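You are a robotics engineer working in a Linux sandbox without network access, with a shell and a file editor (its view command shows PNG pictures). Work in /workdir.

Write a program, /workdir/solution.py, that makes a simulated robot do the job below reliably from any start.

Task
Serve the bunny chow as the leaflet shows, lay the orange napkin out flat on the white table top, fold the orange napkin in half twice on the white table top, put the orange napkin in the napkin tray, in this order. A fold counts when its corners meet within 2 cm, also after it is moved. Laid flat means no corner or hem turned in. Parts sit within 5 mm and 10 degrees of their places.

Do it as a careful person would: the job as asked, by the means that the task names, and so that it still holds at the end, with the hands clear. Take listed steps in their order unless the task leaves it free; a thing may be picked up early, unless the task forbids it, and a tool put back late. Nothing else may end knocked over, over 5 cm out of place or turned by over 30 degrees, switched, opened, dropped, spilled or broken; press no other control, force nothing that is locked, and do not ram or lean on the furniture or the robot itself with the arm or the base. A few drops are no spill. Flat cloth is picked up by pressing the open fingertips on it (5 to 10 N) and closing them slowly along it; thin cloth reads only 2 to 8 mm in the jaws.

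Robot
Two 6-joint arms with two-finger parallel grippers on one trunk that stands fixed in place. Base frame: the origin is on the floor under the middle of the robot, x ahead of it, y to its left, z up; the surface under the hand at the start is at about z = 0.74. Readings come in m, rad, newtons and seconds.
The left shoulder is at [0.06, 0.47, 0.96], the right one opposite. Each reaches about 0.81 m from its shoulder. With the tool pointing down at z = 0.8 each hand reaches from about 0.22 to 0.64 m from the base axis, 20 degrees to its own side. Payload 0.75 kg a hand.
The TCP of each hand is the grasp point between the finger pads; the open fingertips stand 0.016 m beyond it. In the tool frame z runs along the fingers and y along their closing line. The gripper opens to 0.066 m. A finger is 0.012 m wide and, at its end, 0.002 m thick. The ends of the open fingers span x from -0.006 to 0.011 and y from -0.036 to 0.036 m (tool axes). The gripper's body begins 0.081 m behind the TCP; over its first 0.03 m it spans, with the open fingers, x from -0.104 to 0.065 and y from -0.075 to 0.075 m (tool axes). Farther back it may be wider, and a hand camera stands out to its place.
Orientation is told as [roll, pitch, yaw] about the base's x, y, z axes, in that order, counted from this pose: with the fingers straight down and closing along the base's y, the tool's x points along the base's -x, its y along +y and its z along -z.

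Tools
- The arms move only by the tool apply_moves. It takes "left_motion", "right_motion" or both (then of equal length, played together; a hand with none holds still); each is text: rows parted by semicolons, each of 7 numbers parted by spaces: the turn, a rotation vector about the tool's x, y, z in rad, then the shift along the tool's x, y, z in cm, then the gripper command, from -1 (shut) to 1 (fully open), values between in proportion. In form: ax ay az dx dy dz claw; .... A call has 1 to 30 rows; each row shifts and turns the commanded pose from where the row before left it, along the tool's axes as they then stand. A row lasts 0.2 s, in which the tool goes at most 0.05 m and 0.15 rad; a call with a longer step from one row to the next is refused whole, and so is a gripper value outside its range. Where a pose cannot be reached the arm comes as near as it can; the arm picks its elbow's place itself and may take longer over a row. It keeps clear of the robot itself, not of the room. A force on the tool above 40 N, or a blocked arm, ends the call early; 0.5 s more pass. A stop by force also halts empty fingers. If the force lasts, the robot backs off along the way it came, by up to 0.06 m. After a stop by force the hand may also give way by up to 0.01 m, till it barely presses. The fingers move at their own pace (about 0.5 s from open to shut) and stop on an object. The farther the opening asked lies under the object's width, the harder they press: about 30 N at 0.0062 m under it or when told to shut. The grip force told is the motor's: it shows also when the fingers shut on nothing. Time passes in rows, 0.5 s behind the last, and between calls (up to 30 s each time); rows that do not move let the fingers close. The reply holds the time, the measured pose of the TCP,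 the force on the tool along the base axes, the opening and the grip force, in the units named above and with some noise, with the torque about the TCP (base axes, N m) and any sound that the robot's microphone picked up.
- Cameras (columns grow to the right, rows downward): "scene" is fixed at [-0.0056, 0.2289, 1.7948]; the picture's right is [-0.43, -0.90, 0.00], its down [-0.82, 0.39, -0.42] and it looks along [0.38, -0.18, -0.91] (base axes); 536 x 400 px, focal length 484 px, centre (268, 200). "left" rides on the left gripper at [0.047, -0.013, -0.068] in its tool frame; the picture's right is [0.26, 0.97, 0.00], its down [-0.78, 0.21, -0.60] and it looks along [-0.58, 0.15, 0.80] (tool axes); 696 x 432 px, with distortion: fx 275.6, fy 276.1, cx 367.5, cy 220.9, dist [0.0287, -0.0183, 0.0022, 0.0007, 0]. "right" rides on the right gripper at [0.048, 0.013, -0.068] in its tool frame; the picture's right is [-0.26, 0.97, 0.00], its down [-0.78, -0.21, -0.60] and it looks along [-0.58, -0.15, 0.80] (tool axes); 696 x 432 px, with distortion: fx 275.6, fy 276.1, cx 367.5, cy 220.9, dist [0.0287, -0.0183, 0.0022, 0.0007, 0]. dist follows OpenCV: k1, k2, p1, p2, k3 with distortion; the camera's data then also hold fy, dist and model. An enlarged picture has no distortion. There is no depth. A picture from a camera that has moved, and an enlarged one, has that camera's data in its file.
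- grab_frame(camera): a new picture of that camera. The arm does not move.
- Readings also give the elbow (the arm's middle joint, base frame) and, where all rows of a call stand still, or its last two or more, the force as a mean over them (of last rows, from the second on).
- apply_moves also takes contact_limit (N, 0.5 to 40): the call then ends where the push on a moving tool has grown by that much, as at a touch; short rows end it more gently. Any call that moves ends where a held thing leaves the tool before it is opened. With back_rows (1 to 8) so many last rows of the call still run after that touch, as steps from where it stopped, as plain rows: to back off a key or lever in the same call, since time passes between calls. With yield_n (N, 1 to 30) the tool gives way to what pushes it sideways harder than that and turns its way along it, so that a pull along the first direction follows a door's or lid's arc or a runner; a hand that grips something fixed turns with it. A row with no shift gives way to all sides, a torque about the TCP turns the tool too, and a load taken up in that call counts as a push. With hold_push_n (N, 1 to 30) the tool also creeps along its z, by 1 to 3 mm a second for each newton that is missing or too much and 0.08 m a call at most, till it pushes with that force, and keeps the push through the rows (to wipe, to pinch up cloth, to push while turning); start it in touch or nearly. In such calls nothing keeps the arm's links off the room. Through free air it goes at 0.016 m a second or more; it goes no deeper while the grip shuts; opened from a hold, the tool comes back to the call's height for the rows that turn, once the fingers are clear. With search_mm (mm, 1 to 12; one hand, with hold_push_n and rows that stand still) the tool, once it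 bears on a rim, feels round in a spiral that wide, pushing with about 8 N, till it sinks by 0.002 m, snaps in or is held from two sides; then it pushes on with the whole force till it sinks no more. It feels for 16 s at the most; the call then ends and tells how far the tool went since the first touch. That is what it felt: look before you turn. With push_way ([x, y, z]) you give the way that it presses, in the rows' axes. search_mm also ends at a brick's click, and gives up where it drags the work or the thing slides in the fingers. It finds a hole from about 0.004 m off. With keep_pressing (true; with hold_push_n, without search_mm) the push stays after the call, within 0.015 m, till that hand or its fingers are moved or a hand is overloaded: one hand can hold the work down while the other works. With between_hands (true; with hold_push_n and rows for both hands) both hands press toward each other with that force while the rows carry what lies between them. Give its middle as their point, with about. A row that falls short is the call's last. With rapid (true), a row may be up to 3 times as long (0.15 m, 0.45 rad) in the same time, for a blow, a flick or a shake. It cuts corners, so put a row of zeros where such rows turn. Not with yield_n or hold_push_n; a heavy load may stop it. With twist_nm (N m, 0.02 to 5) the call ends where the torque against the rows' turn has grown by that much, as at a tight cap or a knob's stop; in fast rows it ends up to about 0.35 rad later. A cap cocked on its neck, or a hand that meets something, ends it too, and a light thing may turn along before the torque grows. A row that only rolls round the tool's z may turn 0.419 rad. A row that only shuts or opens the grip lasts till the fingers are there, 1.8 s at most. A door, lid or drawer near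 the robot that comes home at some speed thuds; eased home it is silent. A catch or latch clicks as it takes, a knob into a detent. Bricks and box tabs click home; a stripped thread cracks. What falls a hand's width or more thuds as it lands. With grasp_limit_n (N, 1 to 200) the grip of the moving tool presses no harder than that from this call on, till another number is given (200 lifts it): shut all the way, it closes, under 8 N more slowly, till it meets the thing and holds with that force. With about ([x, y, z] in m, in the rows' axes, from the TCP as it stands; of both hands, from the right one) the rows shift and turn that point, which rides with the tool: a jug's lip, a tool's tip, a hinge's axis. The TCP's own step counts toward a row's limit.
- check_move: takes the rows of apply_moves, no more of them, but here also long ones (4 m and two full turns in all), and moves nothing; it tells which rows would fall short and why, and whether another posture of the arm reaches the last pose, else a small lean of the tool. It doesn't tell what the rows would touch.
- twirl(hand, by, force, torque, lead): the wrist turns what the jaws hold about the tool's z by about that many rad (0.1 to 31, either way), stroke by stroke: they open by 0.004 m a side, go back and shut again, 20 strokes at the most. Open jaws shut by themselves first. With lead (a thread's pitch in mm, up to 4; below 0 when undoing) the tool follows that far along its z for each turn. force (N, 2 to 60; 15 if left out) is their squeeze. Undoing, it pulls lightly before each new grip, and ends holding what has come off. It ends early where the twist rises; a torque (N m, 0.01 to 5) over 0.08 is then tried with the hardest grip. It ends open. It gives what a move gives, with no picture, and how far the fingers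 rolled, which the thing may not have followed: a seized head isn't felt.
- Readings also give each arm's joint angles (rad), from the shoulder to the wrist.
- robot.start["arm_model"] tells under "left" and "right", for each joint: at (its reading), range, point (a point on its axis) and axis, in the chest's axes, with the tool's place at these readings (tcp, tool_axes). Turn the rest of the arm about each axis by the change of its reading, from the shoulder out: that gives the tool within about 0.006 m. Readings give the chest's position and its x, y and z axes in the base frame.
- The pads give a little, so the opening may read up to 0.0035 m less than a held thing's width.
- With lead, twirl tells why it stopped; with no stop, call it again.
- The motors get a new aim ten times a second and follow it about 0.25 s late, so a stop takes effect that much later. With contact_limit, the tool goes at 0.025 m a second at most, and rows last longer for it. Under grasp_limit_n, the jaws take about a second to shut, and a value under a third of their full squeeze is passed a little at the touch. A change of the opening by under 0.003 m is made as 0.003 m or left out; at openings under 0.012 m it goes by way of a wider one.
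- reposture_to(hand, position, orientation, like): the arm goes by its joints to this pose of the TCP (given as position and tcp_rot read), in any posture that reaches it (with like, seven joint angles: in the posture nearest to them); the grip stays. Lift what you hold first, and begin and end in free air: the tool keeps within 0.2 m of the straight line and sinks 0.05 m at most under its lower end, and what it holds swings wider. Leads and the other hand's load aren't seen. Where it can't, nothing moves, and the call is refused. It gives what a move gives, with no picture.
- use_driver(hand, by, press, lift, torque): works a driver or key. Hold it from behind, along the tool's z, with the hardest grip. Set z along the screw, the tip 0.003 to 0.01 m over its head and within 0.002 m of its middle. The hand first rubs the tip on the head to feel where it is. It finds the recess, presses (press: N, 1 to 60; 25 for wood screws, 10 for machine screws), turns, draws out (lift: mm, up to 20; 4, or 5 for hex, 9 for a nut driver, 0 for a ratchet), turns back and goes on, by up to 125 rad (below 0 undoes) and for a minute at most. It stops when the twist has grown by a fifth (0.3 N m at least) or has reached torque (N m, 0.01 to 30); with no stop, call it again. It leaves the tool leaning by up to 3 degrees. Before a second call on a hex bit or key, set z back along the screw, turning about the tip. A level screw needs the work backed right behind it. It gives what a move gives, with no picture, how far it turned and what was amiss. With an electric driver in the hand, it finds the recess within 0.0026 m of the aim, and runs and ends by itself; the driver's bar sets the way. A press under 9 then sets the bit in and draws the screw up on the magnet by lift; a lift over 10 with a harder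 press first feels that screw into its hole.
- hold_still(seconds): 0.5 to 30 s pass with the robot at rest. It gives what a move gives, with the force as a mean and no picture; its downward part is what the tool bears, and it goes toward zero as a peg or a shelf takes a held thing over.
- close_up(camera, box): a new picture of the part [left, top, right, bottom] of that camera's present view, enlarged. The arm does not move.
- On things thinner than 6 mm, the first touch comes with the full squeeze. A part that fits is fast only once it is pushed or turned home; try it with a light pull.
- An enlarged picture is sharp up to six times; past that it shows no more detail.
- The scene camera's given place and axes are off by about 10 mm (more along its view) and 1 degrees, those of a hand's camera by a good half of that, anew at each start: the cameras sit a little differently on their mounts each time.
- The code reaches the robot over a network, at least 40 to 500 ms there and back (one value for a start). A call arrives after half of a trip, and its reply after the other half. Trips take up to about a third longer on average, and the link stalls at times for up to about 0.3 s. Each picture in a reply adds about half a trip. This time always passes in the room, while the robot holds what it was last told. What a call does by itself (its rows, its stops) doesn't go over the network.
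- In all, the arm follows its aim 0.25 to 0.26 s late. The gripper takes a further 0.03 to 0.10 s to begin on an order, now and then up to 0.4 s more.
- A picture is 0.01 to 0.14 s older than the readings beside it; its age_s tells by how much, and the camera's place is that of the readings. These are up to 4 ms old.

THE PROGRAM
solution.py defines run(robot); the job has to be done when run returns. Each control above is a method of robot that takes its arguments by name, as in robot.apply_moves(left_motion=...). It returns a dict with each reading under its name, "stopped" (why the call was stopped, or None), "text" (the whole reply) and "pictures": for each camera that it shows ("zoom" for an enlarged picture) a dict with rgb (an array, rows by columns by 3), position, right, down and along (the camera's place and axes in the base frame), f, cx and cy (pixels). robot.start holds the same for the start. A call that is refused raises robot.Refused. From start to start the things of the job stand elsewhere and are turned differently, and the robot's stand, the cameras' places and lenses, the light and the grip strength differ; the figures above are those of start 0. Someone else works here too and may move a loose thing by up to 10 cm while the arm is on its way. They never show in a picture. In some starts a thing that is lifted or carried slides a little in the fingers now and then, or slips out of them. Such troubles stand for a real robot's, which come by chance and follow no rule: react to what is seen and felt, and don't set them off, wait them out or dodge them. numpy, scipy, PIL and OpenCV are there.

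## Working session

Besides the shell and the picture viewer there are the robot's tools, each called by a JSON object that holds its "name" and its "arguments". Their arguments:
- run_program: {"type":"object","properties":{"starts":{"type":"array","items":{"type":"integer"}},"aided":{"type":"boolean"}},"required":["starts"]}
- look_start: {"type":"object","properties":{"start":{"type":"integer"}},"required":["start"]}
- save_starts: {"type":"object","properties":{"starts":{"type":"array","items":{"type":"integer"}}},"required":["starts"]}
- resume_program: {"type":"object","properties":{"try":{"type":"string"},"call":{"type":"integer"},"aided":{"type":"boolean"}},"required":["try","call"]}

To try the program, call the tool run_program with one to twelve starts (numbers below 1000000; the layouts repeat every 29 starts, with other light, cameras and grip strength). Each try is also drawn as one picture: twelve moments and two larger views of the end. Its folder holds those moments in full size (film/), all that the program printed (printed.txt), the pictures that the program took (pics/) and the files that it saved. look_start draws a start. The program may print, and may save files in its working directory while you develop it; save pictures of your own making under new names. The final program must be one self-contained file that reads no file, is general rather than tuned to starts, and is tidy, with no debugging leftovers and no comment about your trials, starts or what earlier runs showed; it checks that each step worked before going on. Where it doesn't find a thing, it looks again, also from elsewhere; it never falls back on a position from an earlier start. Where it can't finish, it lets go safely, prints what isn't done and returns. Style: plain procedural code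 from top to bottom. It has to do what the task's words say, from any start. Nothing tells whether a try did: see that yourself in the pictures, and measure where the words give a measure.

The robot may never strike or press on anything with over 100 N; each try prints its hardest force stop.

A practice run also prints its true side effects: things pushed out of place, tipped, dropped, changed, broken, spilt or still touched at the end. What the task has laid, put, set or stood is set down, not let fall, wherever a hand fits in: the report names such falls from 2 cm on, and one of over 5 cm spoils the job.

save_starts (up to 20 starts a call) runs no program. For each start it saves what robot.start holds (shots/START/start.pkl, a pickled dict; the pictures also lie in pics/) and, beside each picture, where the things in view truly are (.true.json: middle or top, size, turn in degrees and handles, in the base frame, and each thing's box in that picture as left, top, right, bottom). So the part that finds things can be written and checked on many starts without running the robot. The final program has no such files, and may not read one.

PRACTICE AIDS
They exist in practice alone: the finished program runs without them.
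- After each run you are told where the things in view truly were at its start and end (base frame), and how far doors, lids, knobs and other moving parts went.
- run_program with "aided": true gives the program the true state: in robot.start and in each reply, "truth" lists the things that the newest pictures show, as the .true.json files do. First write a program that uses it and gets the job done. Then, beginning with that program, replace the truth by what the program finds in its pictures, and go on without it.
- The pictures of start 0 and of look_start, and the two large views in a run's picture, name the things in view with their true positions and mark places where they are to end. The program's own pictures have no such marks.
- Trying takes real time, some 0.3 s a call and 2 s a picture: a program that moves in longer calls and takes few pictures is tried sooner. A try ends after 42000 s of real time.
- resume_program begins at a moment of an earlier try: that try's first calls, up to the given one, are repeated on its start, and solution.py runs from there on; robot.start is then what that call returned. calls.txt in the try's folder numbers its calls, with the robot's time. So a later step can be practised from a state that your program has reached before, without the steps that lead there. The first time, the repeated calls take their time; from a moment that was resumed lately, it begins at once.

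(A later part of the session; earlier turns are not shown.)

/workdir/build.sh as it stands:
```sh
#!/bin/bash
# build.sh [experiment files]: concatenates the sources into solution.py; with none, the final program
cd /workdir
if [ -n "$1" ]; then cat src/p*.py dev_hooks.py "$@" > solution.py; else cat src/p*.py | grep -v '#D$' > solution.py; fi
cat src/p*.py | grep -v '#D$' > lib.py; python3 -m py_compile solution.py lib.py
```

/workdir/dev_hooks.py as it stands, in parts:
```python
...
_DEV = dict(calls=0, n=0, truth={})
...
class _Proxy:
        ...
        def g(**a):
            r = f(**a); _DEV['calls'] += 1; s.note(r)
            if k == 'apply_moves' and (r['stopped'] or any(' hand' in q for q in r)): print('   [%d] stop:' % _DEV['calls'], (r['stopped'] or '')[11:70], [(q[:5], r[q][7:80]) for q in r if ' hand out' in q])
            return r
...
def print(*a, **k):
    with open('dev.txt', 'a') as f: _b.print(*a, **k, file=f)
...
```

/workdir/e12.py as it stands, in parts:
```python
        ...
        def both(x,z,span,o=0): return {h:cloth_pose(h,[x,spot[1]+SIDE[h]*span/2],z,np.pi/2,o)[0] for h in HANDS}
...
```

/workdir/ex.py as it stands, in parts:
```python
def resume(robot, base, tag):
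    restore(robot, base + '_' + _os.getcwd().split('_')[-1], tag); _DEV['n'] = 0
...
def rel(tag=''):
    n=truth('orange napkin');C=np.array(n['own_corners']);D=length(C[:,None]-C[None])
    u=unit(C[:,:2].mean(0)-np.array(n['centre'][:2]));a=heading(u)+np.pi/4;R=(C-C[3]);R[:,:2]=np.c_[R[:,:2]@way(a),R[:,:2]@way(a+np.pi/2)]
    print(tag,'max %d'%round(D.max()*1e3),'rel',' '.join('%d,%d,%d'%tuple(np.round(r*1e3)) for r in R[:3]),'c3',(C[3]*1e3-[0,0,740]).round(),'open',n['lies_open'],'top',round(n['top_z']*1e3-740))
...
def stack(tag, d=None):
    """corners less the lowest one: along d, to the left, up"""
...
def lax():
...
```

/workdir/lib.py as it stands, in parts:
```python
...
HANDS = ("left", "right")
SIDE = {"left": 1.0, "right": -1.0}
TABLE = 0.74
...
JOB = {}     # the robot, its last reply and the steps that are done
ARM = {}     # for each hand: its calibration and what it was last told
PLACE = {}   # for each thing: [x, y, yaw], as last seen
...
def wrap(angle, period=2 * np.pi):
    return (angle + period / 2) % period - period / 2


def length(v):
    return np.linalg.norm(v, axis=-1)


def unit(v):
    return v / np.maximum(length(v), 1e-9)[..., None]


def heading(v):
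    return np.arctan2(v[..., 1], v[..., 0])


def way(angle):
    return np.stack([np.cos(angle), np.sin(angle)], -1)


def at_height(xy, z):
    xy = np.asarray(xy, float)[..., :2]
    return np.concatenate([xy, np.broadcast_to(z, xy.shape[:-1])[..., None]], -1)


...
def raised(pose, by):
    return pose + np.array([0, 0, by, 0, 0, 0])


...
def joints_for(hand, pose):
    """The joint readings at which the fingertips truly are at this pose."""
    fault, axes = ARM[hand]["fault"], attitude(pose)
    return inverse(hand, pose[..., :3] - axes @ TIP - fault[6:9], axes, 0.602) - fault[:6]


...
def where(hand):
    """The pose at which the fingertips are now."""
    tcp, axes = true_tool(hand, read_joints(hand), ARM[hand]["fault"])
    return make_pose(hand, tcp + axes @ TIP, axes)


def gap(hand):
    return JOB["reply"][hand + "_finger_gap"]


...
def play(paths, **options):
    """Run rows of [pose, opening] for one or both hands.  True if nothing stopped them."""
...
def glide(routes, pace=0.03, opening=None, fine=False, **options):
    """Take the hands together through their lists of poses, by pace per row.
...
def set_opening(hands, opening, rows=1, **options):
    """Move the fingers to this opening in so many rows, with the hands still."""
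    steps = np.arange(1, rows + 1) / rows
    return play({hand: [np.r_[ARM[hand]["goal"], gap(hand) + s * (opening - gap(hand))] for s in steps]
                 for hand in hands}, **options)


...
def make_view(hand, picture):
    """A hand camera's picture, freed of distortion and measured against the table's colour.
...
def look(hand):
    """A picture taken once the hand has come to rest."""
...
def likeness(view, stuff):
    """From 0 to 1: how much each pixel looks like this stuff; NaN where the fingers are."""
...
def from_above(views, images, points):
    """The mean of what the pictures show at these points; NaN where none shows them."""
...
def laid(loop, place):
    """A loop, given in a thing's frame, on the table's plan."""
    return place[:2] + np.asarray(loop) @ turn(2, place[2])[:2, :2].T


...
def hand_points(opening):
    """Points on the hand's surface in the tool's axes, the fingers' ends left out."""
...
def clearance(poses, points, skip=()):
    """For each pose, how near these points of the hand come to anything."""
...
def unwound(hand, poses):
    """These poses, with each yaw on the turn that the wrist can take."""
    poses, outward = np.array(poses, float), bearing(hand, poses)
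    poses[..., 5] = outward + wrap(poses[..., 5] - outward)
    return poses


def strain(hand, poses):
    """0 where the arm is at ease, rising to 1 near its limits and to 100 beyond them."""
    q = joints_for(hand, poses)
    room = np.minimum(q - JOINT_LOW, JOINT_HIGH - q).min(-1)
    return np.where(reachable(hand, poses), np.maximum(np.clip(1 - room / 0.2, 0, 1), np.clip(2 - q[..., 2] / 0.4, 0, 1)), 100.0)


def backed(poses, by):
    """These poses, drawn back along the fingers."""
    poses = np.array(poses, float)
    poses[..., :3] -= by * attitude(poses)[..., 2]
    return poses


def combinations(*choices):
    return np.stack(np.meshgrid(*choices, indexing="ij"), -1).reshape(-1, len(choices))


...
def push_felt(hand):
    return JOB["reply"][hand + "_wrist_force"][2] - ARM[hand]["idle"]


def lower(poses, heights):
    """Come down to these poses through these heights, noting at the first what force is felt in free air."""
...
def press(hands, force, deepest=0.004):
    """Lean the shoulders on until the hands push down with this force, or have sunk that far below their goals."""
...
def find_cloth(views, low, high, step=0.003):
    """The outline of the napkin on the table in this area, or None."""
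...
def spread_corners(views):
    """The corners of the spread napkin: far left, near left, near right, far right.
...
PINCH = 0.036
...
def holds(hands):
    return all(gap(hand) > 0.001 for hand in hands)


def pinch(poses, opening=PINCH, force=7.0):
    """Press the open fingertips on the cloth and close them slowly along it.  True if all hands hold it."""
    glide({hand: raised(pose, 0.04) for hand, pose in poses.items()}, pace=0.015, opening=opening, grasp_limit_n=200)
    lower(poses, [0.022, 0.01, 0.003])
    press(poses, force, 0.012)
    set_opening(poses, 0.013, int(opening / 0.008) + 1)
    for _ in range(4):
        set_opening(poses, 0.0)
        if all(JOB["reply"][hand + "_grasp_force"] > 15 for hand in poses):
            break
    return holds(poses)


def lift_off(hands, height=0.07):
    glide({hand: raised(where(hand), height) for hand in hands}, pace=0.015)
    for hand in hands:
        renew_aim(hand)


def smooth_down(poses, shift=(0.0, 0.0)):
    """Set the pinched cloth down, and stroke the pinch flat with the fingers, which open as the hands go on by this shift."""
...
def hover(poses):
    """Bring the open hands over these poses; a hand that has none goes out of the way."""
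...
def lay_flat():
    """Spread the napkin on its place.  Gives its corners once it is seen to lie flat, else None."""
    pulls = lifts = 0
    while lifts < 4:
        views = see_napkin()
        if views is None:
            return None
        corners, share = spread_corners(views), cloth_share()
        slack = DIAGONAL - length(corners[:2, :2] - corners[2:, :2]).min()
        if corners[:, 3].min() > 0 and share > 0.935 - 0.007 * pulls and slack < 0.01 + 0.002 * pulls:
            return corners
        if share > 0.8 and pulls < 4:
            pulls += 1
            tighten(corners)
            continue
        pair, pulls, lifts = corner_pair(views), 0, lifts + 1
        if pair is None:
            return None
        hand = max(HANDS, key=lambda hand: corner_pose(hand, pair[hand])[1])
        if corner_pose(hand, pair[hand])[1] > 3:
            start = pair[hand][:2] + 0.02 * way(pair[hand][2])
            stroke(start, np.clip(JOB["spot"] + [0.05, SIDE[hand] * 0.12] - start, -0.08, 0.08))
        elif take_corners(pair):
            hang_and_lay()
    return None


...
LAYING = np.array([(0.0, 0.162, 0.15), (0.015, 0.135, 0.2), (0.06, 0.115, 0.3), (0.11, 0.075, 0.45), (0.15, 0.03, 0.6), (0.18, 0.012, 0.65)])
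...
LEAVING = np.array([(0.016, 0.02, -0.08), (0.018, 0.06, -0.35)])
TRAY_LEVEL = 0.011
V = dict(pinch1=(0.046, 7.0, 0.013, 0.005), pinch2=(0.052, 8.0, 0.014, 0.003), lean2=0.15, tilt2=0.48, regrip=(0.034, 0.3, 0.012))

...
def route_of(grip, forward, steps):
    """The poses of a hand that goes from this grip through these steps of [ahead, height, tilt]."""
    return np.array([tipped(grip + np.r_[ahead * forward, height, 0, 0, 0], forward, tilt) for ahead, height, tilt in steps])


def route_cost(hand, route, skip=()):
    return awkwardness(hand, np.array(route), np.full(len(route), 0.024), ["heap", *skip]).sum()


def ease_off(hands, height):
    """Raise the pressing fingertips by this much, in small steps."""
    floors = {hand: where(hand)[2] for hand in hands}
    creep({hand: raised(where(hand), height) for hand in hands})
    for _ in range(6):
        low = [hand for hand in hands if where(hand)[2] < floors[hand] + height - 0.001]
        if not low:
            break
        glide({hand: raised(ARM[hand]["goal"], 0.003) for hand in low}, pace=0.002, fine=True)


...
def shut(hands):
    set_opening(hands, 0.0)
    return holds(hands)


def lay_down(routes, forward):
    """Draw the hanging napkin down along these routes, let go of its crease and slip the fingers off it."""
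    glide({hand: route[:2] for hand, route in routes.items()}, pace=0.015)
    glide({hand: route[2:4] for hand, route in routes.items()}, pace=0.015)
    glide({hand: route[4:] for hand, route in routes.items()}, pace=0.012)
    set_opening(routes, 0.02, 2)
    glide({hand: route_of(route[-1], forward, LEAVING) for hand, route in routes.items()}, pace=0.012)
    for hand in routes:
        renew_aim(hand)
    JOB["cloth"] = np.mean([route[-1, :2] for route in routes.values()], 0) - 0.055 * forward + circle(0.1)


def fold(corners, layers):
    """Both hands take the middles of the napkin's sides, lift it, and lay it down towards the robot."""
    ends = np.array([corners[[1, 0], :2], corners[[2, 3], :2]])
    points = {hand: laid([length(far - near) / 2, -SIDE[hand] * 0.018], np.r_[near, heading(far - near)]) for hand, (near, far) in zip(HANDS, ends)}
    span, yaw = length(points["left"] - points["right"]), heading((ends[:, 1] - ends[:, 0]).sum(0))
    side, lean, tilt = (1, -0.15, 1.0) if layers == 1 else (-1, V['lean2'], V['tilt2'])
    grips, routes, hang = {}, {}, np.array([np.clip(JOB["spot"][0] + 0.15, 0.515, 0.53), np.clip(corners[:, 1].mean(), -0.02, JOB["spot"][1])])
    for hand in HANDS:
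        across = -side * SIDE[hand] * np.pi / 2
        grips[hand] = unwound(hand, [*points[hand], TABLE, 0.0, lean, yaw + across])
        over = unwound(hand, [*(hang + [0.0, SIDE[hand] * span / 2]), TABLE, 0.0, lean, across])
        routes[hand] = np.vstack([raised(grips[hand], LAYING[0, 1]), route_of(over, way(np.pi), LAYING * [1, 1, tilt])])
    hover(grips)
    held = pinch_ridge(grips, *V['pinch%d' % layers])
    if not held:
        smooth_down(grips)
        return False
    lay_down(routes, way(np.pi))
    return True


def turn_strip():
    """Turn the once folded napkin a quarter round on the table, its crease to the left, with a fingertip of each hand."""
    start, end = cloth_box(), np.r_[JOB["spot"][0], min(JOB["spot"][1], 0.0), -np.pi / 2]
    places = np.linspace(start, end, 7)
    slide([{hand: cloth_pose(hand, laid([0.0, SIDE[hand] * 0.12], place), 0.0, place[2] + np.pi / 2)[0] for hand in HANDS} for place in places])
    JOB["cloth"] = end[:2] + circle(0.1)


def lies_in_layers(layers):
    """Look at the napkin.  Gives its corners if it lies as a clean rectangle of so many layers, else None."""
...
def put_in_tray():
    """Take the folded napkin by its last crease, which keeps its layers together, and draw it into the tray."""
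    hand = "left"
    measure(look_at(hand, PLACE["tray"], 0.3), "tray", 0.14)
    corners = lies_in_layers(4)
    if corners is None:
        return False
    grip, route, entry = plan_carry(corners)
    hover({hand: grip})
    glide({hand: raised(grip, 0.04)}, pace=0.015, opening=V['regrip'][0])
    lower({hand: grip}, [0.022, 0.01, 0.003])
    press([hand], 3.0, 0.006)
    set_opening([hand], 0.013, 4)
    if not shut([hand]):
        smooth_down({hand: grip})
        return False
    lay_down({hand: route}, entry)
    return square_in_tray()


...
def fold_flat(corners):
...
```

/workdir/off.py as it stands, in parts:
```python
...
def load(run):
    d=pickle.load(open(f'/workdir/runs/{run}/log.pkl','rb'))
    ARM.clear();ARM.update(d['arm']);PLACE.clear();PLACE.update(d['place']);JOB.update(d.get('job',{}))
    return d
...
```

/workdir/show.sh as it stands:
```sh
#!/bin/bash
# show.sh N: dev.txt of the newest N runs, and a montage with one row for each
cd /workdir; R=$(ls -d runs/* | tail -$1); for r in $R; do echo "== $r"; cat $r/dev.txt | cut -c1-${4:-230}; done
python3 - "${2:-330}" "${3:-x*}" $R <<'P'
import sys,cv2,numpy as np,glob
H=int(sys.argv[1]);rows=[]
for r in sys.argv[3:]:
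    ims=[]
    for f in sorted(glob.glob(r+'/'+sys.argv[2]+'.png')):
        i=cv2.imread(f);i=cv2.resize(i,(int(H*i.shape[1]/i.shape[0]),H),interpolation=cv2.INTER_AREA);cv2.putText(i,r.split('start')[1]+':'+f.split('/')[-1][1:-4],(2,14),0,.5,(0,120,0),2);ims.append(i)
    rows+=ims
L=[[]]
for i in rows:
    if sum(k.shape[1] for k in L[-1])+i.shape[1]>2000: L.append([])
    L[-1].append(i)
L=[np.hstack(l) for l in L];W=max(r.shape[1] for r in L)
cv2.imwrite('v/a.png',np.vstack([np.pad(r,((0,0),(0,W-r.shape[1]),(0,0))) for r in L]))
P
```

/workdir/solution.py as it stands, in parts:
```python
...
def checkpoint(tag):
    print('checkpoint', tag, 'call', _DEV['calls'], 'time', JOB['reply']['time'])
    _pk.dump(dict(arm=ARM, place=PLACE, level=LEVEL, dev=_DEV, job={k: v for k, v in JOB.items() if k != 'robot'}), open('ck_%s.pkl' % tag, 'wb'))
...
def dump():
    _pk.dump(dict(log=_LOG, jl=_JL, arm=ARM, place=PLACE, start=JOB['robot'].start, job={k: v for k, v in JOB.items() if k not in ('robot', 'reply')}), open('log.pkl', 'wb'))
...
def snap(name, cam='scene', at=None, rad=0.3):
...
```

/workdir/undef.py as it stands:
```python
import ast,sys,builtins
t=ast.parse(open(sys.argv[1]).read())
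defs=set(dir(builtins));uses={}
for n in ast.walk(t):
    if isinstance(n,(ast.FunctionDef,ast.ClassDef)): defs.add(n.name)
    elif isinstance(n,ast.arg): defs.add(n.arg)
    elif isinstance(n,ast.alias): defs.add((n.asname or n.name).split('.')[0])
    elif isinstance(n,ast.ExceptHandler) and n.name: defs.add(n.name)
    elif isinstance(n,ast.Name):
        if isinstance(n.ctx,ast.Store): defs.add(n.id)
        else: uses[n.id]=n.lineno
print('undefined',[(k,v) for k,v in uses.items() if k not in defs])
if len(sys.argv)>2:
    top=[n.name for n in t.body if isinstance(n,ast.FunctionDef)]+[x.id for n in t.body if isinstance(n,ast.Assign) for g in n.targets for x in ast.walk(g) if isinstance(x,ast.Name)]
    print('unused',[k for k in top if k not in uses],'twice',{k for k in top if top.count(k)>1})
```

```bash
cd /workdir && python3 - <<'E'
import re
p='src/p7_napkin.py';s=open(p).read()
old=s[s.index('def pinch(poses'):s.index('def lift_off')]
new='''def close_along(hands, opening, rows):
    """Move the fingers to this opening while the hands creep, which keeps them closing evenly against the cloth."""
    steps = np.arange(1, rows + 1)
    return play({hand: [np.r_[raised(ARM[hand]["goal"], 0.0001 * step), gap(hand) + (opening - gap(hand)) * step / rows] for step in steps]
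                 for hand in hands})


def pinch(poses, opening=PINCH, force=7.0):
    """Press the open fingertips on the cloth and close them slowly along it.  True if all hands hold it."""
    glide({hand: raised(pose, 0.04) for hand, pose in poses.items()}, pace=0.015, opening=opening, grasp_limit_n=200)
    lower(poses, [0.022, 0.01, 0.003])
    for _ in range(3):
        press(poses, force, 0.012)
        print('   touch', *[(str(((where(h) - poses[h]) * 1e3).round()[:3].astype(int)) + ' %.0fN %.0f' % (push_felt(h), gap(h) * 1e3)) for h in poses], end='')  #D
        if close_along(poses, 0.013, int(max(map(gap, poses)) / 0.006)) or max(map(gap, poses)) < 0.016:
            break
    print(' loose', [round(gap(h) * 1e3) for h in poses], end='')  #D
    for _ in range(4):
        close_along(poses, 0.0, 1)
        if all(JOB["reply"][hand + "_grasp_force"] > 15 for hand in poses):
            break
    print(' gap', [(gap(h), round(JOB['reply'][h + '_grasp_force'])) for h in poses], _)  #D
    return holds(poses)


'''
s=s.replace(old,new);open(p,'w').write(s)

p='src/p8_fold.py';s=open(p).read()
old=s[s.index('def ease_off'):s.index('def lay_down')]
new='''def stripe_offsets(views):
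    """How far the middle of the spread napkin lies from its middle stripe, ahead and to the left: it is towards the wider margin."""
    corners, offsets = spread_corners(views)[:, :2], []
    paleness = [np.where(view["free"], -view["hue"][..., 1], np.nan) for view in views]
    for sides in ([[0, 3], [1, 2]], [[0, 1], [3, 2]]):
        hems = np.linspace(corners[sides][:, 0], corners[sides][:, 1], 60)
        inward = unit(hems[:, ::-1] - hems)
        pale = [np.nanmean(from_above(views, paleness, at_height(hems + inset * inward, TABLE + 0.002)), 0) for inset in MARGINS]
        wide = (pale[1] + pale[3] - pale[0] - pale[2]) @ [1, -1]
        print('   stripes', (pale[1] + pale[3] - pale[0] - pale[2]).round(2), end='')  #D
        offsets.append(np.sign(wide) * (MARGINS[1] - MARGINS[0]) / 2)
    return offsets


def middle_of_side(hand, side, offset):
    """The middle of a side of the napkin, as this hand's own camera shows its hem and its stripes."""
    view = look(hand)
    along, inward = np.arange(-0.055, 0.0555, 0.001), np.arange(-0.025, 0.055, 0.001)
    points = at_height(laid(combinations(along, -SIDE[hand] * inward), side), TABLE + 0.002).reshape(len(along), -1, 3)
    like = from_above([view], [likeness(view, "cloth")], points)
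    if np.isnan(like[35:-35]).all(0).any():
        return side
    hem = inward[0] + 0.001 * (1 - np.nanmean(like[35:-35], 0)).sum()
    paleness = np.where(like > 0.5, from_above([view], [-view["hue"][..., 1]], points), np.nan)[:, (inward > hem + 0.004) & (inward < hem + 0.04)]
    wave = np.nansum((paleness - np.nanmean(paleness)) * (np.hanning(len(along)) * np.exp(2j * np.pi * along / STRIPE))[:, None])
    ahead = wrap(np.angle(wave) / (2 * np.pi) * STRIPE + offset, STRIPE)
    print('   middle', hand, 'ahead %.0f hem %.0f wave %.3f' % (ahead * 1e3, hem * 1e3, abs(wave) / paleness.size)); sidemap(view, points, ahead, hem)  #D
    return np.r_[laid([ahead, -SIDE[hand] * hem], side), side[2]]


def raise_bump(side):
    """Push the strip's open side inward against the other fingertip: both layers rise there, so that the pinch takes both."""
    hand, openings = "right", np.linspace(V['bump'][0], V['bump'][0] - 0.008 - V['bump'][1], 7)
    poses = [unwound(hand, [*laid([0.0, openings[0] - 0.008 - opening / 2], side), TABLE + 0.001, 0.07, -0.2, side[2]]) for opening in openings]
    glide({hand: raised(poses[0], 0.04)}, opening=openings[0], grasp_limit_n=200)
    lower({hand: poses[0]}, [0.022, 0.01, 0.003])
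    press([hand], 8.0, 0.02)
    print('   bump', ((where(hand) - poses[0]) * 1e3).round()[:3], round(push_felt(hand)), end='')  #D
    play({hand: [np.r_[raised(pose, 0.003), opening] for pose, opening in zip(poses[1:], openings[1:])]})
    stack(' %.4f' % gap(hand))  #D
    lift_off([hand], 0.04)


'''
s=s.replace(old,new)
old=s[s.index('def fold(corners'):s.index('def turn_strip')]
new='''def ridge_grips(sides, lean):
    """The poses in which both hands, leaning outward, pinch a ridge that runs between the middles of these sides."""
    yaw = heading(sides["left"][:2] - sides["right"][:2]) - np.pi / 2
    return {hand: unwound(hand, [*laid([0.0, -SIDE[hand] * V['inset']], side), TABLE, 0.0, lean, yaw - SIDE[hand] * np.pi / 2])
            for hand, side in sides.items()}


def fold(corners, layers):
    """Both hands take the middles of the napkin's sides, lift it, and lay it down towards the robot."""
    lean = -0.15 if layers == 1 else V['lean2']
    sides = {hand: np.r_[(near + far) / 2, heading(far - near)] for hand, (near, far) in zip(HANDS, corners[[[1, 0], [2, 3]], :2])}
    stack('FOLD %d' % layers, -way(sides['left'][2]))  #D
    hover(ridge_grips(sides, lean))
    sides = {hand: middle_of_side(hand, sides[hand], JOB["offsets"][layers - 1]) for hand in HANDS}
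    grips, routes = ridge_grips(sides, lean), {}
    span = length(grips["left"][:2] - grips["right"][:2])
    hang = np.array([np.clip(JOB["spot"][0] + 0.15, 0.515, 0.53), np.clip(corners[:, 1].mean(), -0.02, JOB["spot"][1])])
    for hand in HANDS:
        over = unwound(hand, [*(hang + [0.0, SIDE[hand] * span / 2]), TABLE, 0.0, lean, -SIDE[hand] * np.pi / 2])
        routes[hand] = np.vstack([raised(grips[hand], LAYING[0, 1]), route_of(over, way(np.pi), LAYING)])
    print('   cost', [round(route_cost(h, [grips[h], *routes[h]])) for h in routes], *[g.round(2) for g in grips.values()])  #D
    if layers == 2:
        glide({"left": backed(ARM["left"]["goal"], 0.1)})
        raise_bump(sides["right"])
        glide({"right": raised(backed(grips["right"], 0.06), 0.02)})
    held = pinch(grips, *V['pinch%d' % layers])
    stack('   pinched')  #D
    if not held:
        smooth_down(grips)
        return False
    lay_down(routes, way(np.pi))
    return True


'''
s=s.replace(old,new)
s=s.replace("V = dict(pinch1=(0.046, 7.0, 0.013, 0.005), pinch2=(0.052, 8.0, 0.014, 0.003), lean2=0.15, tilt2=0.48, regrip=(0.034, 0.3, 0.012))",
"""# The woven stripes: their spacing, and how far the first two lie from the narrow and from the wide margin's hem.
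STRIPE = 0.0339
MARGINS = (0.007, 0.016, 0.041, 0.05)
V = dict(pinch1=(0.044, 7.0), pinch2=(0.046, 8.0), lean2=-0.58, inset=0.019, bump=(0.056, 0.017), regrip=(0.034, 0.3, 0.012))""")
s=s.replace('''    set_opening([hand], 0.013, 4)
    if not shut([hand]):
''','''    close_along([hand], 0.013, 4)
    close_along([hand], 0.0, 1)
    if not holds([hand]):
''')
open(p,'w').write(s)
p='src/p7_napkin.py';s=open(p).read()
s=s.replace('''and slack < 0.01 + 0.002 * pulls:
            return corners''','''and slack < 0.01 + 0.002 * pulls:
            JOB["offsets"] = stripe_offsets(views)
            return corners''')
open(p,'w').write(s)
E
cat >> dev_hooks.py <<'E'
def sidemap(view, points, ahead, hem):
    im = np.dstack([from_above([view], [np.where(view['free'], view['rgb'][..., k] / view['white'][k] * 200, np.nan).astype(np.float32)], points) for k in (2, 1, 0)])
    im = cv2.resize(np.clip(np.nan_to_num(im), 0, 255).astype(np.uint8), None, fx=3, fy=3)
    cv2.drawMarker(im, (int((hem + .025) * 3000), int((ahead + .055) * 3000)), (255, 0, 0), 0, 15)
    _DEV['n'] += 1; cv2.imwrite('x%02d_side.png' % _DEV['n'], im[::-1])
E
cat > t40.py <<'E'
import pickle,sys,cv2,numpy as np,glob
from lib import *
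import lib
for r in sorted(glob.glob('runs/12[16]_start*')):
    try:
        d=pickle.load(open(r+'/log.pkl','rb'))
        ck=[l for l in open(r+'/dev.txt') if l.startswith('checkpoint flat')][0];c=int(ck.split()[3])
    except Exception as e: print(r,'-');continue
    es=[e for e in d['log'] if e['call']<=c]
    k=len(es)-1
    while es[k]['call']-es[k-1]['call']<6 and es[k-1]['hand']=='left': k-=1
    vs=[]
    for e in es[k:]:
        ARM.update(e['arm']);PLACE.clear();PLACE.update(e['place']);JOB['reply']=e['reply'];vs.append(make_view(e['hand'],e['picture']))
    C=np.array([t for k,t in e['truth'].items() if 'orange' in k][0]['own_corners'])
    m=C[:,:2].mean(0);JOB['cloth']=find_cloth(vs,m-.3,m+.3,.002)
    Q=spread_corners(vs)
    print(r,len(vs),[int(length(C[:,:2]-q[:2]).argmin()) for q in Q],np.round(stripe_offsets(vs),4))
E
./build.sh ex.py && python3 undef.py solution.py; sed -i "s/^        offsets.append(np.sign(wide)/        print((pale[1] + pale[3] - pale[0] - pale[2]).round(2),end='');offsets.append(np.sign(wide)/" lib.py; python3 t40.py
```

```text
undefined []
[-0.15  0.53][ 0.53 -0.31]runs/121_start18 3 [3, 0, 1, 2] [-0.0045  0.0045]
[-0.39  0.57][ 0.49 -0.37]runs/121_start19 3 [3, 0, 1, 2] [-0.0045  0.0045]
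[-0.46  0.58][ 0.52 -0.44]runs/121_start20 5 [3, 0, 1, 2] [-0.0045  0.0045]
[-0.44  0.54][0.43 0.01]runs/121_start21 3 [3, 0, 1, 2] [-0.0045  0.0045]
[-0.26  0.48][0.53 0.1 ]runs/121_start22 4 [3, 0, 1, 2] [-0.0045  0.0045]
[-0.14  0.58][ 0.56 -0.03]runs/121_start23 3 [3, 0, 1, 2] [-0.0045  0.0045]
[-0.37  0.56][ 0.56 -0.34]runs/121_start24 4 [3, 0, 1, 2] [-0.0045  0.0045]
[-0.25  0.57][0.49 0.25]runs/121_start25 5 [3, 0, 1, 2] [-0.0045  0.0045]
[-0.31  0.58][0.52 0.11]runs/121_start26 3 [3, 0, 1, 2] [-0.0045  0.0045]
[-0.46  0.46][0.42 0.06]runs/121_start27 4 [3, 0, 1, 2] [-0.0045  0.0045]
[-0.12  0.46][0.31 0.32]runs/121_start28 5 [3, 0, 1, 2] [-0.0045 -0.0045]
[-0.1   0.57][ 0.46 -0.31]runs/121_start29 3 [3, 0, 1, 2] [-0.0045  0.0045]
[-0.27  0.39][ 0.51 -0.14]runs/126_start30 3 [3, 0, 1, 2] [-0.0045  0.0045]
[-0.26  0.59][ 0.54 -0.17]runs/126_start31 3 [3, 0, 1, 2] [-0.0045  0.0045]
[-0.24  0.45][0.44 0.18]runs/126_start32 5 [3, 0, 1, 2] [-0.0045  0.0045]
[-0.09  0.5 ][0.51 0.15]runs/126_start33 3 [3, 0, 1, 2] [-0.0045  0.0045]
[-0.28  0.57][ 0.37 -0.38]runs/126_start34 3 [3, 0, 1, 2] [-0.0045  0.0045]
[-0.35  0.52][0.54 0.07]runs/126_start35 4 [3, 0, 1, 2] [-0.0045  0.0045]
runs/126_start36 -
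[-0.29  0.58][0.45 0.15]runs/126_start37 3 [3, 0, 1, 2] [-0.0045  0.0045]
[-0.3   0.55][ 0.52 -0.2 ]runs/126_start38 5 [3, 0, 1, 2] [-0.0045  0.0045]
[-0.36  0.41][ 0.48 -0.29]runs/126_start39 4 [3, 0, 1, 2] [-0.0045  0.0045]
[-0.39  0.57][ 0.55 -0.33]runs/126_start40 3 [3, 0, 1, 2] [-0.0045  0.0045]
[-0.34  0.56][ 0.45 -0.06]runs/126_start41 3 [3, 0, 1, 2] [-0.0045  0.0045]
```

```bash
cd /workdir && python3 - <<'E'
p='src/p8_fold.py';s=open(p).read()
s=s.replace('''        inward = unit(hems[:, ::-1] - hems)
''','''        hems = JOB["cloth"][length(hems[..., None, :] - JOB["cloth"]).argmin(-1)]
        inward = unit(hems[:, ::-1] - hems)
''')
open(p,'w').write(s)
E
./build.sh ex.py && python3 undef.py solution.py; sed -i "s/^        offsets.append(np.sign(wide)/        print((pale[1] + pale[3] - pale[0] - pale[2]).round(2),end='');offsets.append(np.sign(wide)/" lib.py; python3 t40.py | cut -c1-50 | paste - -
cat > e46.py <<'E'
def run(robot):
    resume(robot,'111','flat');lax();JOB['offsets']=[-.0045,.0045]
    try:
        if fold_flat(JOB['Q']):
            rel('F2');checkpoint('f2');lies_in_layers(4)
    finally: dump()
E
./build.sh ex.py e46.py && python3 undef.py solution.py; ls runs | grep 111_start14; sed -n 1,3p runs/111_start14/calls.txt
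```

```text
undefined []
[-0.01  0.59][ 0.54 -0.41]runs/121_start18 3 [3, 0	[-0.32  0.58][ 0.54 -0.42]runs/121_start19 3 [3, 0
[-0.41  0.57][ 0.56 -0.44]runs/121_start20 5 [3, 0	[-0.42  0.54][ 0.5  -0.34]runs/121_start21 3 [3, 0
[-0.32  0.55][ 0.55 -0.4 ]runs/121_start22 4 [3, 0	[-0.32  0.59][ 0.56 -0.45]runs/121_start23 3 [3, 0
[-0.38  0.57][ 0.54 -0.42]runs/121_start24 4 [3, 0	[-0.46  0.59][ 0.56 -0.48]runs/121_start25 5 [3, 0
[-0.1   0.57][ 0.54 -0.39]runs/121_start26 3 [3, 0	[-0.42  0.54][ 0.52 -0.46]runs/121_start27 4 [3, 0
[-0.37  0.54][ 0.56 -0.35]runs/121_start28 5 [3, 0	[-0.46  0.57][ 0.54 -0.42]runs/121_start29 3 [3, 0
[-0.35  0.55][ 0.55 -0.43]runs/126_start30 3 [3, 0	[-0.28  0.58][ 0.56 -0.43]runs/126_start31 3 [3, 0
[-0.36  0.6 ][ 0.42 -0.43]runs/126_start32 5 [3, 0	[-0.08  0.57][ 0.54 -0.41]runs/126_start33 3 [3, 0
[-0.28  0.55][ 0.44 -0.43]runs/126_start34 3 [3, 0	[-0.34  0.6 ][ 0.54 -0.39]runs/126_start35 4 [3, 0
runs/126_start36 -	[-0.36  0.58][ 0.55 -0.42]runs/126_start37 3 [3, 0
[-0.35  0.57][ 0.55 -0.4 ]runs/126_start38 5 [3, 0	[-0.39  0.59][ 0.53 -0.41]runs/126_start39 4 [3, 0
[-0.38  0.57][ 0.55 -0.45]runs/126_start40 3 [3, 0	[-0.31  0.56][ 0.53 -0.45]runs/126_start41 3 [3, 0
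undefined []
111_start14
1 0.8 s reposture_to
2 1.6 s reposture_to
3 3.6 s apply_moves
```

{"name": "resume_program", "arguments": {"try": "111_start14", "call": 325, "aided": true}}

```text
start 14: the program ran to its end; ended at 681 s after 98 calls; force stops 0; side effects: none; picture: runs/135_start14/film.png
truly, at the start (base frame, m): serving board middle [0.342, -0.11, 0.748], turned -89.0 degrees; curry-filled loaf middle [0.513, -0.287, 0.77], turned -31.0 degrees; bread plug middle [0.606, -0.083, 0.752], turned 174.0 degrees; sambal spoon middle [0.574, 0.01, 0.746], turned -164.0 degrees; carrot sambal dish middle [0.433, -0.435, 0.756], turned -149.0 degrees; chutney dish middle [0.612, -0.211, 0.756], turned -106.0 degrees; raita dish middle [0.633, -0.367, 0.756], turned -51.0 degrees; orange napkin middle [0.487, 0.172, 0.758], its own corners [[0.466, 0.178, 0.74], [0.434, 0.091, 0.757], [0.5, 0.05, 0.741], [0.572, 0.255, 0.741]], 31% lying open; white table top top [0.556, 0.04, 0.74], turned -90.0 degrees; tray top [0.516, 0.475, 0.745], turned -113.0 degrees
truly, at the end (base frame, m): serving board middle [0.362, -0.278, 0.748], turned -85.0 degrees; curry-filled loaf middle [0.355, -0.216, 0.779], turned 95.0 degrees; bread plug middle [0.355, -0.215, 0.812], turned -85.0 degrees; sambal spoon middle [0.311, -0.321, 0.755], turned -83.0 degrees; carrot sambal dish middle [0.413, -0.285, 0.765], turned 125.0 degrees; chutney dish middle [0.418, -0.349, 0.765], turned -126.0 degrees; raita dish middle [0.361, -0.322, 0.765], turned -51.0 degrees; orange napkin middle [0.456, 0.025, 0.752], its own corners [[0.559, 0.022, 0.742], [0.43, 0.026, 0.741], [0.439, -0.066, 0.741], [0.506, -0.078, 0.741]], 28% lying open; white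 table top top [0.556, 0.04, 0.74], turned -90.0 degrees; tray top [0.516, 0.475, 0.745], turned -113.0 degrees; leaflet middle [0.765, -0.085, 0.873], turned -92.0 degrees
```

```bash
cd /workdir && ./show.sh 1 300
```

```text
== runs/135_start14
FOLD 1 2>1: -286,0,0 3>0: -292,-3,0 | z 1 top 8 
   middle left ahead -1 hem 3 wave 0.023
   middle right ahead 3 hem 5 wave 0.019
   cost [0, 0] [ 0.44  0.16  0.74  0.   -0.15 -1.54] [ 0.45 -0.09  0.74  0.   -0.15  1.6 ]
   touch [ 1 -2  3] 7N 44 [-1 -2  3] 6N 44 loose [12, 12] gap [(0.002, 7), (0.002, 33)] 3
   pinched 2>1: -256,0,0 3>0: -259,-2,0 | z 1 top 22 
   hang 2>1: -9,6,6 3>0: -1,2,-2 | z 20 top 168 
   low [11, 11] [0.002, 0.002] 2>1: 7,5,0 3>0: -3,3,0 | z 1 top 22 
   off 2>1: 7,5,0 3>0: -2,3,0 | z 1 top 8 
L2 share 0.475 [0.85 0.78 0.87 0.65] [-3. -1. -4. -4.] 478,181,1 480,-114,1 473,-119,1 480,178,1 open 0.51 top 8 d01,12,23,30,02,13 [295, 9, 297, 4, 300, 292]
checkpoint f1 call 358 time 548.4
L2 share 0.477 [0.81 0.85 0.84 0.68] [-5. -3. -4.  0.] 569,-57,1 275,-77,1 269,-70,1 566,-61,1 open 0.51 top 7 d01,12,23,30,02,13 [295, 9, 297, 5, 300, 291]
checkpoint turned call 382 time 598.6
FOLD 2 1>2: -6,7,0 0>2: -300,3,0 3>2: -297,7,0 | z 1 top 7 max 300
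   middle left ahead -1 hem 2 wave 0.019
   middle right ahead 0 hem 2 wave 0.018
   cost [600, 600] [ 0.42  0.05  0.74  0.   -0.58 -1.52] [ 0.42 -0.05  0.74  0.   -0.58  1.62]
   bump [0. 1. 3.] 8 0.0315 1>2: -6,6,0 0>2: -293,1,0 3>2: -289,4,1 | z 1 top 13 max 293
   [397] stop: row 3 (right hand): the held thing left the tool; the comma []
   touch [ 0 -2  5] 7N 46 [1 2 5] 7N 46 loose [12, 11] gap [(0.0035, 33), (0.002, 4)] 3
   pinched 1>2: 7,1,-1 0>2: -277,-9,-1 3>2: -264,-3,-1 | z 2 top 18 max 284
   hang 1>2: 56,-88,0 0>2: -52,-70,0 3>2: -34,10,30 | z 1 top 162 max 136
   [414] stop:  [('left ', "row 8: the arm can't take that pose from this posture; short by 0.004 m a"), ('right', "row 8: the arm can't take that pose from this posture; short by 0.006 m a")]
   low [50, 52] [0.0018, 0.002] 1>2: 4,-92,-1 0>2: -123,-80,0 3>2: -65,10,-1 | z 2 top 62 max 147
   [416] stop:  [('left ', "row 2: the arm can't take that pose from this posture; short by 0.004 m a")]
   off 1>2: 4,-92,0 0>2: -125,-81,1 3>2: -66,16,0 | z 1 top 43 max 149
F2 max 149 rel 24,111,1 -101,80,0 -68,-7,0 c3 [506. -78.   1.] open 0.28 top 43
checkpoint f2 call 418 time 665.5
L4 share 0.270 [0.73 0.   0.79 0.83] [-23. -17.   1.  38.] 559,22,2 430,26,1 439,-66,1 506,-78,1 open 0.28 top 43 d01,12,23,30,02,13 [129, 92, 68, 113, 149, 129]
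   CHECK 4 BAD
```

View /workdir/v/a.png

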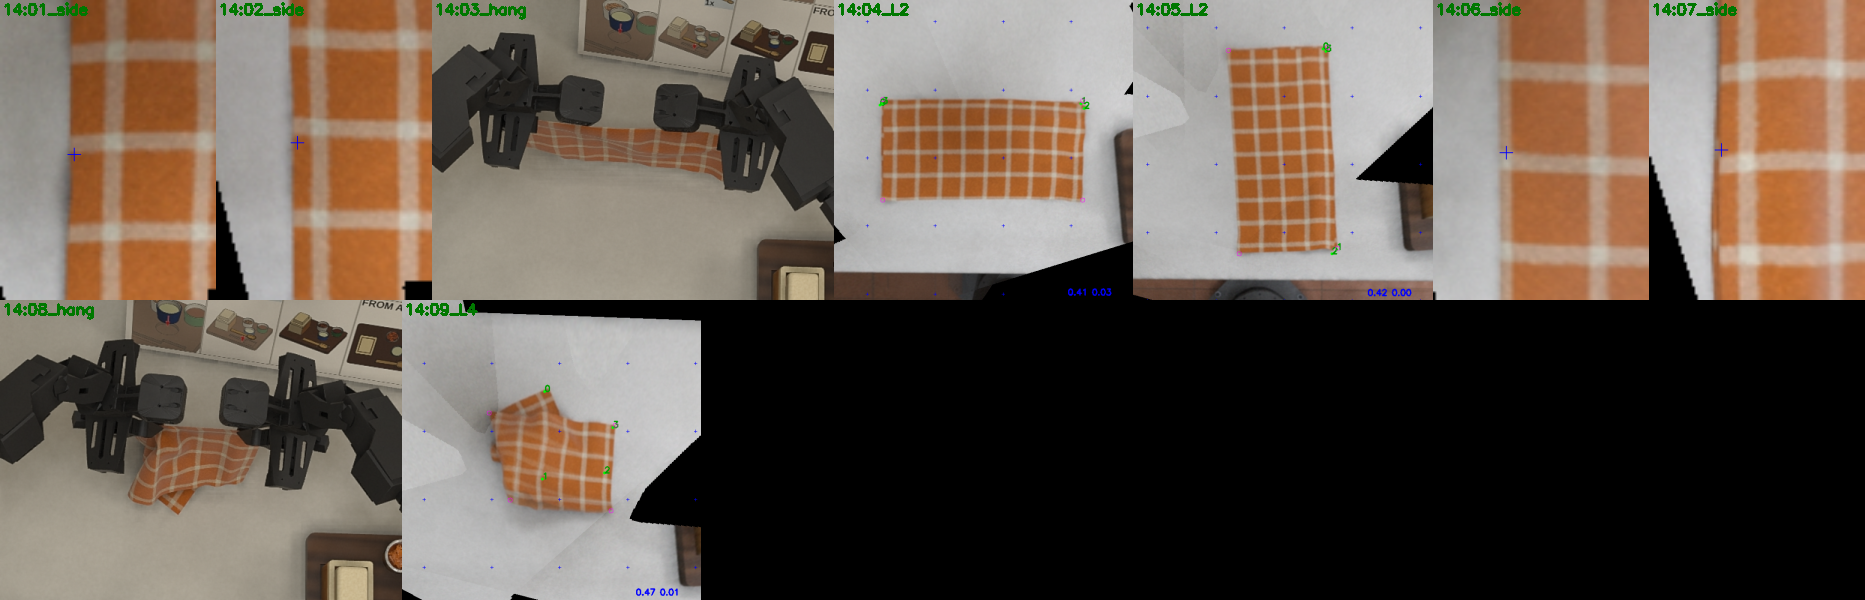

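```bash
cd /workdir && cat > t41.py <<'E'
import pickle,numpy as np
from lib import *
import lib
np.set_printoptions(precision=2,suppress=True,linewidth=170)
d=pickle.load(open('runs/135_start14/ck_turned.pkl','rb'));ARM.update(d['arm']);PLACE.update(d['place']);JOB.update(d['job'])
for side,lean in ((1,-.58),(1,-.4),(-1,.15),(-1,.3),(-1,.45)):
  for tilt in (.3,.5,.7,1):
    out=[]
    for hand in HANDS:
        over=unwound(hand,[.53,SIDE[hand]*.054,TABLE,0,lean,-side*SIDE[hand]*np.pi/2])
        r=route_of(over,way(np.pi),LAYING*[1,1,tilt]);r=np.vstack([r,route_of(r[-1],way(np.pi),LEAVING)])
        out.append((strain(hand,r).round(1),(clearance(r,hand_points(.024),['heap'])*1e3).round()[-4:],joints_for(hand,r[5])))
    print(side,lean,tilt,*out[1])
E
python3 t41.py
```

```text
1 -0.58 0.3 [0.  0.  0.  0.  0.5 0.9 0.5 0. ] [23. 22. 30. 45.] [ 0.88  0.6   1.91  1.32  0.23 -2.04]
1 -0.58 0.5 [  0.    0.    0.    0.1 100.  100.  100.    0. ] [24. 21. 28. 49.] [ 0.93  0.59  1.97  2.08  0.13 -2.83]
1 -0.58 0.7 [  0.    0.    0.    0.6 100.  100.  100.    0.2] [23. 19. 26. 46.] [0.98 0.6  2.02 3.09 0.19 2.42]
1 -0.58 1 [  0.   0.   0. 100. 100. 100. 100. 100.] [23. 16. 30. 44.] [ 1.05  0.63  2.08 -2.76  0.42  1.95]
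1 -0.4 0.3 [0.3 0.  0.  0.  0.  0.6 0.1 0. ] [42. 25. 45. 62.] [ 0.94  0.61  1.81  0.29  0.3  -0.98]
1 -0.4 0.5 [  0.1   0.    0.    0.    0.7 100.    0.8   0. ] [37. 23. 44. 66.] [ 0.99  0.6   1.87 -0.18  0.16 -0.53]
1 -0.4 0.7 [  0.   0.   0.   0. 100. 100. 100.   0.] [37. 21. 42. 63.] [ 1.04  0.6   1.92 -1.3   0.15  0.59]
1 -0.4 1 [0.  0.  0.  0.7 0.9 0.9 0.7 0.5] [36. 17. 37. 57.] [ 1.12  0.62  1.98 -1.98  0.36  1.25]
-1 0.15 0.3 [100.    0.7   0.    0.    0.    0.    0.    0. ] [45. 27. 49. 84.] [ 1.01  0.66  1.64 -0.15  0.61  2.63]
-1 0.15 0.5 [100.    0.4   0.    0.    0.    0.9   0.2   0. ] [43. 25. 46. 87.] [ 1.06  0.65  1.7  -0.41  0.52  2.89]
-1 0.15 0.7 [100.    0.2   0.    0.  100.  100.  100.    0. ] [41. 22. 44. 86.] [ 1.11  0.64  1.76 -0.74  0.49 -3.07]
-1 0.15 1 [0.8 0.  0.  0.5 0.8 0.  0.5 0.5] [30. 19. 34. 66.] [ 1.19  0.67  1.82 -1.22  0.55 -2.58]
-1 0.3 0.3 [0.6 0.  0.  0.  0.  0.1 0.  0. ] [34. 15. 38. 75.] [0.96 0.62 1.76 0.04 0.4  2.42]
-1 0.3 0.5 [0.4 0.  0.  0.  0.2 0.6 0.2 0. ] [29. 14. 33. 77.] [ 1.01  0.61  1.82 -0.35  0.29  2.8 ]
-1 0.3 0.7 [  0.3   0.    0.    0.  100.    0.9 100.    0. ] [23. 15. 33. 78.] [ 1.07  0.6   1.88 -0.95  0.27 -2.89]
-1 0.3 1 [0.  0.  0.  0.1 0.5 0.1 0.3 0. ] [12.  9. 31. 66.] [ 1.14  0.63  1.94 -1.63  0.4  -2.21]
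-1 0.45 0.3 [0.  0.  0.  0.  0.3 0.9 0.3 0. ] [11. -2. 16. 54.] [0.92 0.6  1.86 0.56 0.24 1.88]
-1 0.45 0.5 [  0.   0.   0.   0. 100. 100. 100.   0.] [ 7. -4. 17. 58.] [0.97 0.59 1.92 0.2  0.08 2.22]
-1 0.45 0.7 [  0.    0.    0.    0.3 100.  100.  100.    0. ] [ 2. -6. 16. 56.] [ 1.02  0.59  1.97 -1.99  0.1  -1.89]
-1 0.45 1 [  0.    0.    0.  100.  100.  100.  100.    0.9] [-7. -4. 11. 49.] [ 1.09  0.62  2.03 -2.27  0.36 -1.63]
```

```bash
cd /workdir && python3 - <<'E'
p='src/p8_fold.py';s=open(p).read()
old=s[s.index('def raise_bump'):s.index('def lay_down')]
s=s.replace(old,'')
old=s[s.index('def ridge_grips'):s.index('def turn_strip')]
new='''def ridge_pose(hand, point, yaw, layers):
    """A hand, leaning outward, with its fingers closing along this direction.  Over the narrow strip its long side is turned outward."""
    facing, lean = (1, -0.15) if layers == 1 else (-1, V['lean2'])
    return unwound(hand, [*point, TABLE, 0.0, lean, yaw - facing * SIDE[hand] * np.pi / 2])


def ridge_grips(sides, layers):
    """The poses in which the hands pinch a ridge that runs between the middles of these sides."""
    yaw = heading(sides["left"][:2] - sides["right"][:2]) - np.pi / 2
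    return {hand: ridge_pose(hand, laid([0.0, -SIDE[hand] * V['inset']], side), yaw, layers) for hand, side in sides.items()}


def take_middle(sides, layers):
    """Pinch the napkin at the middles of these sides.  Gives the grips, or None."""
    hover(ridge_grips(sides, layers))
    sides = {hand: middle_of_side(hand, sides[hand], JOB["offsets"][layers - 1]) for hand in HANDS}
    grips = ridge_grips(sides, layers)
    if layers == 1:
        held = pinch(grips, *V['pinch1'])
    else:
        # The creased side is lifted first: that raises both layers at the open side, where a pinch would take only the upper one.
        held = pinch({"left": grips["left"]}, *V['pinch1'])
        stack('   left')  #D
        glide({"left": grips["left"] + np.r_[V['tent'][1] * way(sides["left"][2] - np.pi / 2), V['tent'][0], 0, 0, 0]}, pace=0.008)
        stack('   tent'); snap('tent', 'right')  #D
        sides["right"] = middle_of_side("right", sides["right"], JOB["offsets"][1])
        grips["right"] = ridge_grips(sides, layers)["right"]
        held = held and pinch({"right": grips["right"]}, *V['pinch2'])
    stack('   pinched')  #D
    if held:
        return grips
    smooth_down(grips)
    return None


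def fold(corners, layers):
    """Both hands take the middles of the napkin's sides, lift it, and lay it down towards the robot."""
    sides = {hand: np.r_[(near + far) / 2, heading(far - near)] for hand, (near, far) in zip(HANDS, corners[[[1, 0], [2, 3]], :2])}
    stack('FOLD %d' % layers, -way(sides['left'][2]))  #D
    grips, routes = take_middle(sides, layers), {}
    if grips is None:
        return False
    span = length(grips["left"][:2] - grips["right"][:2])
    hang = np.array([np.clip(JOB["spot"][0] + 0.15, 0.515, 0.53), np.clip(corners[:, 1].mean(), -0.02, JOB["spot"][1])])
    for hand in HANDS:
        over = ridge_pose(hand, hang + [0.0, SIDE[hand] * span / 2], 0.0, layers)
        routes[hand] = np.vstack([raised(grips[hand], LAYING[0, 1]), route_of(over, way(np.pi), LAYING * [1, 1, 1 if layers == 1 else V['tilt2']])])
    print('   cost', [round(route_cost(h, [grips[h], *routes[h]])) for h in routes], *[g.round(2) for g in grips.values()])  #D
    glide({hand: raised(grips[hand], 0.05) for hand in HANDS}, pace=0.01)
    stack('   up %s' % [gap(h) for h in HANDS])  #D
    lay_down(routes, way(np.pi))
    return True


'''
s=s.replace(old,new)
s=s.replace("lean2=-0.58, inset=0.019, bump=(0.056, 0.017),","lean2=0.17, tilt2=0.48, inset=0.019, tent=(0.04, 0.008),")
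open(p,'w').write(s)
E
cat > e46.py <<'E'
def run(robot):
    resume(robot,'135','turned');lax()
    try:
        if fold(JOB['Q'],2):
            rel('F2');checkpoint('f2');lies_in_layers(4)
    finally: dump()
E
./build.sh ex.py e46.py && python3 undef.py solution.py; python3 -c "
import pickle;d=pickle.load(open('shots/0/start.pkl','rb'));print(d['arm_model']['right']['range'])"
```

```text
undefined []
[[-3.05433, 3.05433], [-1.81514, 1.22173], [0.0, 0.0], [0.03491, 3.10669], [-3.05433, 3.05433], [-1.8326, 2.19911], [-3.05433, 3.05433]]
```

{"name": "resume_program", "arguments": {"try": "135_start14", "call": 382, "aided": true}}

```text
start 14: the program ran to its end; ended at 665 s after 39 calls; force stops 0; side effects: none; picture: runs/136_start14/film.png
truly, at the start (base frame, m): serving board middle [0.342, -0.11, 0.748], turned -89.0 degrees; curry-filled loaf middle [0.513, -0.287, 0.77], turned -31.0 degrees; bread plug middle [0.606, -0.083, 0.752], turned 174.0 degrees; sambal spoon middle [0.574, 0.01, 0.746], turned -164.0 degrees; carrot sambal dish middle [0.433, -0.435, 0.756], turned -149.0 degrees; chutney dish middle [0.612, -0.211, 0.756], turned -106.0 degrees; raita dish middle [0.633, -0.367, 0.756], turned -51.0 degrees; orange napkin middle [0.487, 0.172, 0.758], its own corners [[0.466, 0.178, 0.74], [0.434, 0.091, 0.757], [0.5, 0.05, 0.741], [0.572, 0.255, 0.741]], 31% lying open; white table top top [0.556, 0.04, 0.74], turned -90.0 degrees; tray top [0.516, 0.475, 0.745], turned -113.0 degrees
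truly, at the end (base frame, m): serving board middle [0.362, -0.278, 0.748], turned -85.0 degrees; curry-filled loaf middle [0.355, -0.216, 0.779], turned 95.0 degrees; bread plug middle [0.355, -0.215, 0.812], turned -85.0 degrees; sambal spoon middle [0.311, -0.321, 0.755], turned -83.0 degrees; carrot sambal dish middle [0.413, -0.285, 0.765], turned 125.0 degrees; chutney dish middle [0.418, -0.349, 0.765], turned -126.0 degrees; raita dish middle [0.361, -0.322, 0.765], turned -51.0 degrees; orange napkin middle [0.392, 0.014, 0.749], its own corners [[0.477, -0.04, 0.741], [0.456, -0.04, 0.741], [0.426, -0.077, 0.745], [0.474, -0.046, 0.741]], 27% lying open; white table top top [0.556, 0.04, 0.74], turned -90.0 degrees; tray top [0.516, 0.475, 0.745], turned -113.0 degrees; leaflet middle [0.765, -0.085, 0.873], turned -92.0 degrees
```

```bash
cd /workdir && ./show.sh 1 300
```

```text
== runs/136_start14
FOLD 2 1>2: -6,7,0 0>2: -300,3,0 3>2: -297,7,0 | z 1 top 7 max 300
   middle left ahead -2 hem 1 wave 0.023
   middle right ahead -1 hem 3 wave 0.019
   touch [ 0 -1  3] 8N 44 loose [12] gap [(0.002, 33)] 0
   left 1>2: -4,8,0 0>2: -286,2,0 3>2: -282,5,1 | z 1 top 25 max 286
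   tent 1>2: -5,7,0 0>2: -282,-2,0 3>2: -277,2,1 | z 1 top 35 max 282
   middle right ahead -13 hem 15 wave 0.018
   touch [0 0 3] 9N 46 loose [12] gap [(0.0095, 34)] 0
   pinched 1>2: -6,6,0 0>2: -259,-4,0 3>2: -248,1,1 | z 1 top 38 max 259
   cost [204, 203] [0.42 0.05 0.74 0.   0.17 1.62] [ 0.41 -0.04  0.74  0.    0.17 -1.63]
   up [0.002, 0.0092] 1>2: -9,6,0 0>2: -260,1,0 3>2: -248,7,1 | z 1 top 47 max 260
   hang 1>2: 9,-37,-29 0>2: -43,-25,-29 3>2: -36,-16,-12 | z 30 top 165 max 58
   low [4, 4] [0.002, 0.009] 1>2: -23,-33,4 0>2: -59,-30,-4 3>2: -56,-26,1 | z 7 top 28 max 66
   off 1>2: -32,-35,-4 0>2: -53,-34,-4 3>2: -50,-28,-4 | z 5 top 30 max 63
F2 max 63 rel 3,6,0 -18,6,0 -48,-30,4 c3 [474. -46.   1.] open 0.27 top 30
checkpoint f2 call 415 time 649.8
L4 share 0.242 [0.82 0.41 0.76 0.68] [-7. -5.  2.  4.] 477,-40,1 456,-40,1 426,-77,5 474,-46,1 open 0.27 top 30 d01,12,23,30,02,13 [21, 48, 57, 7, 63, 19]
```

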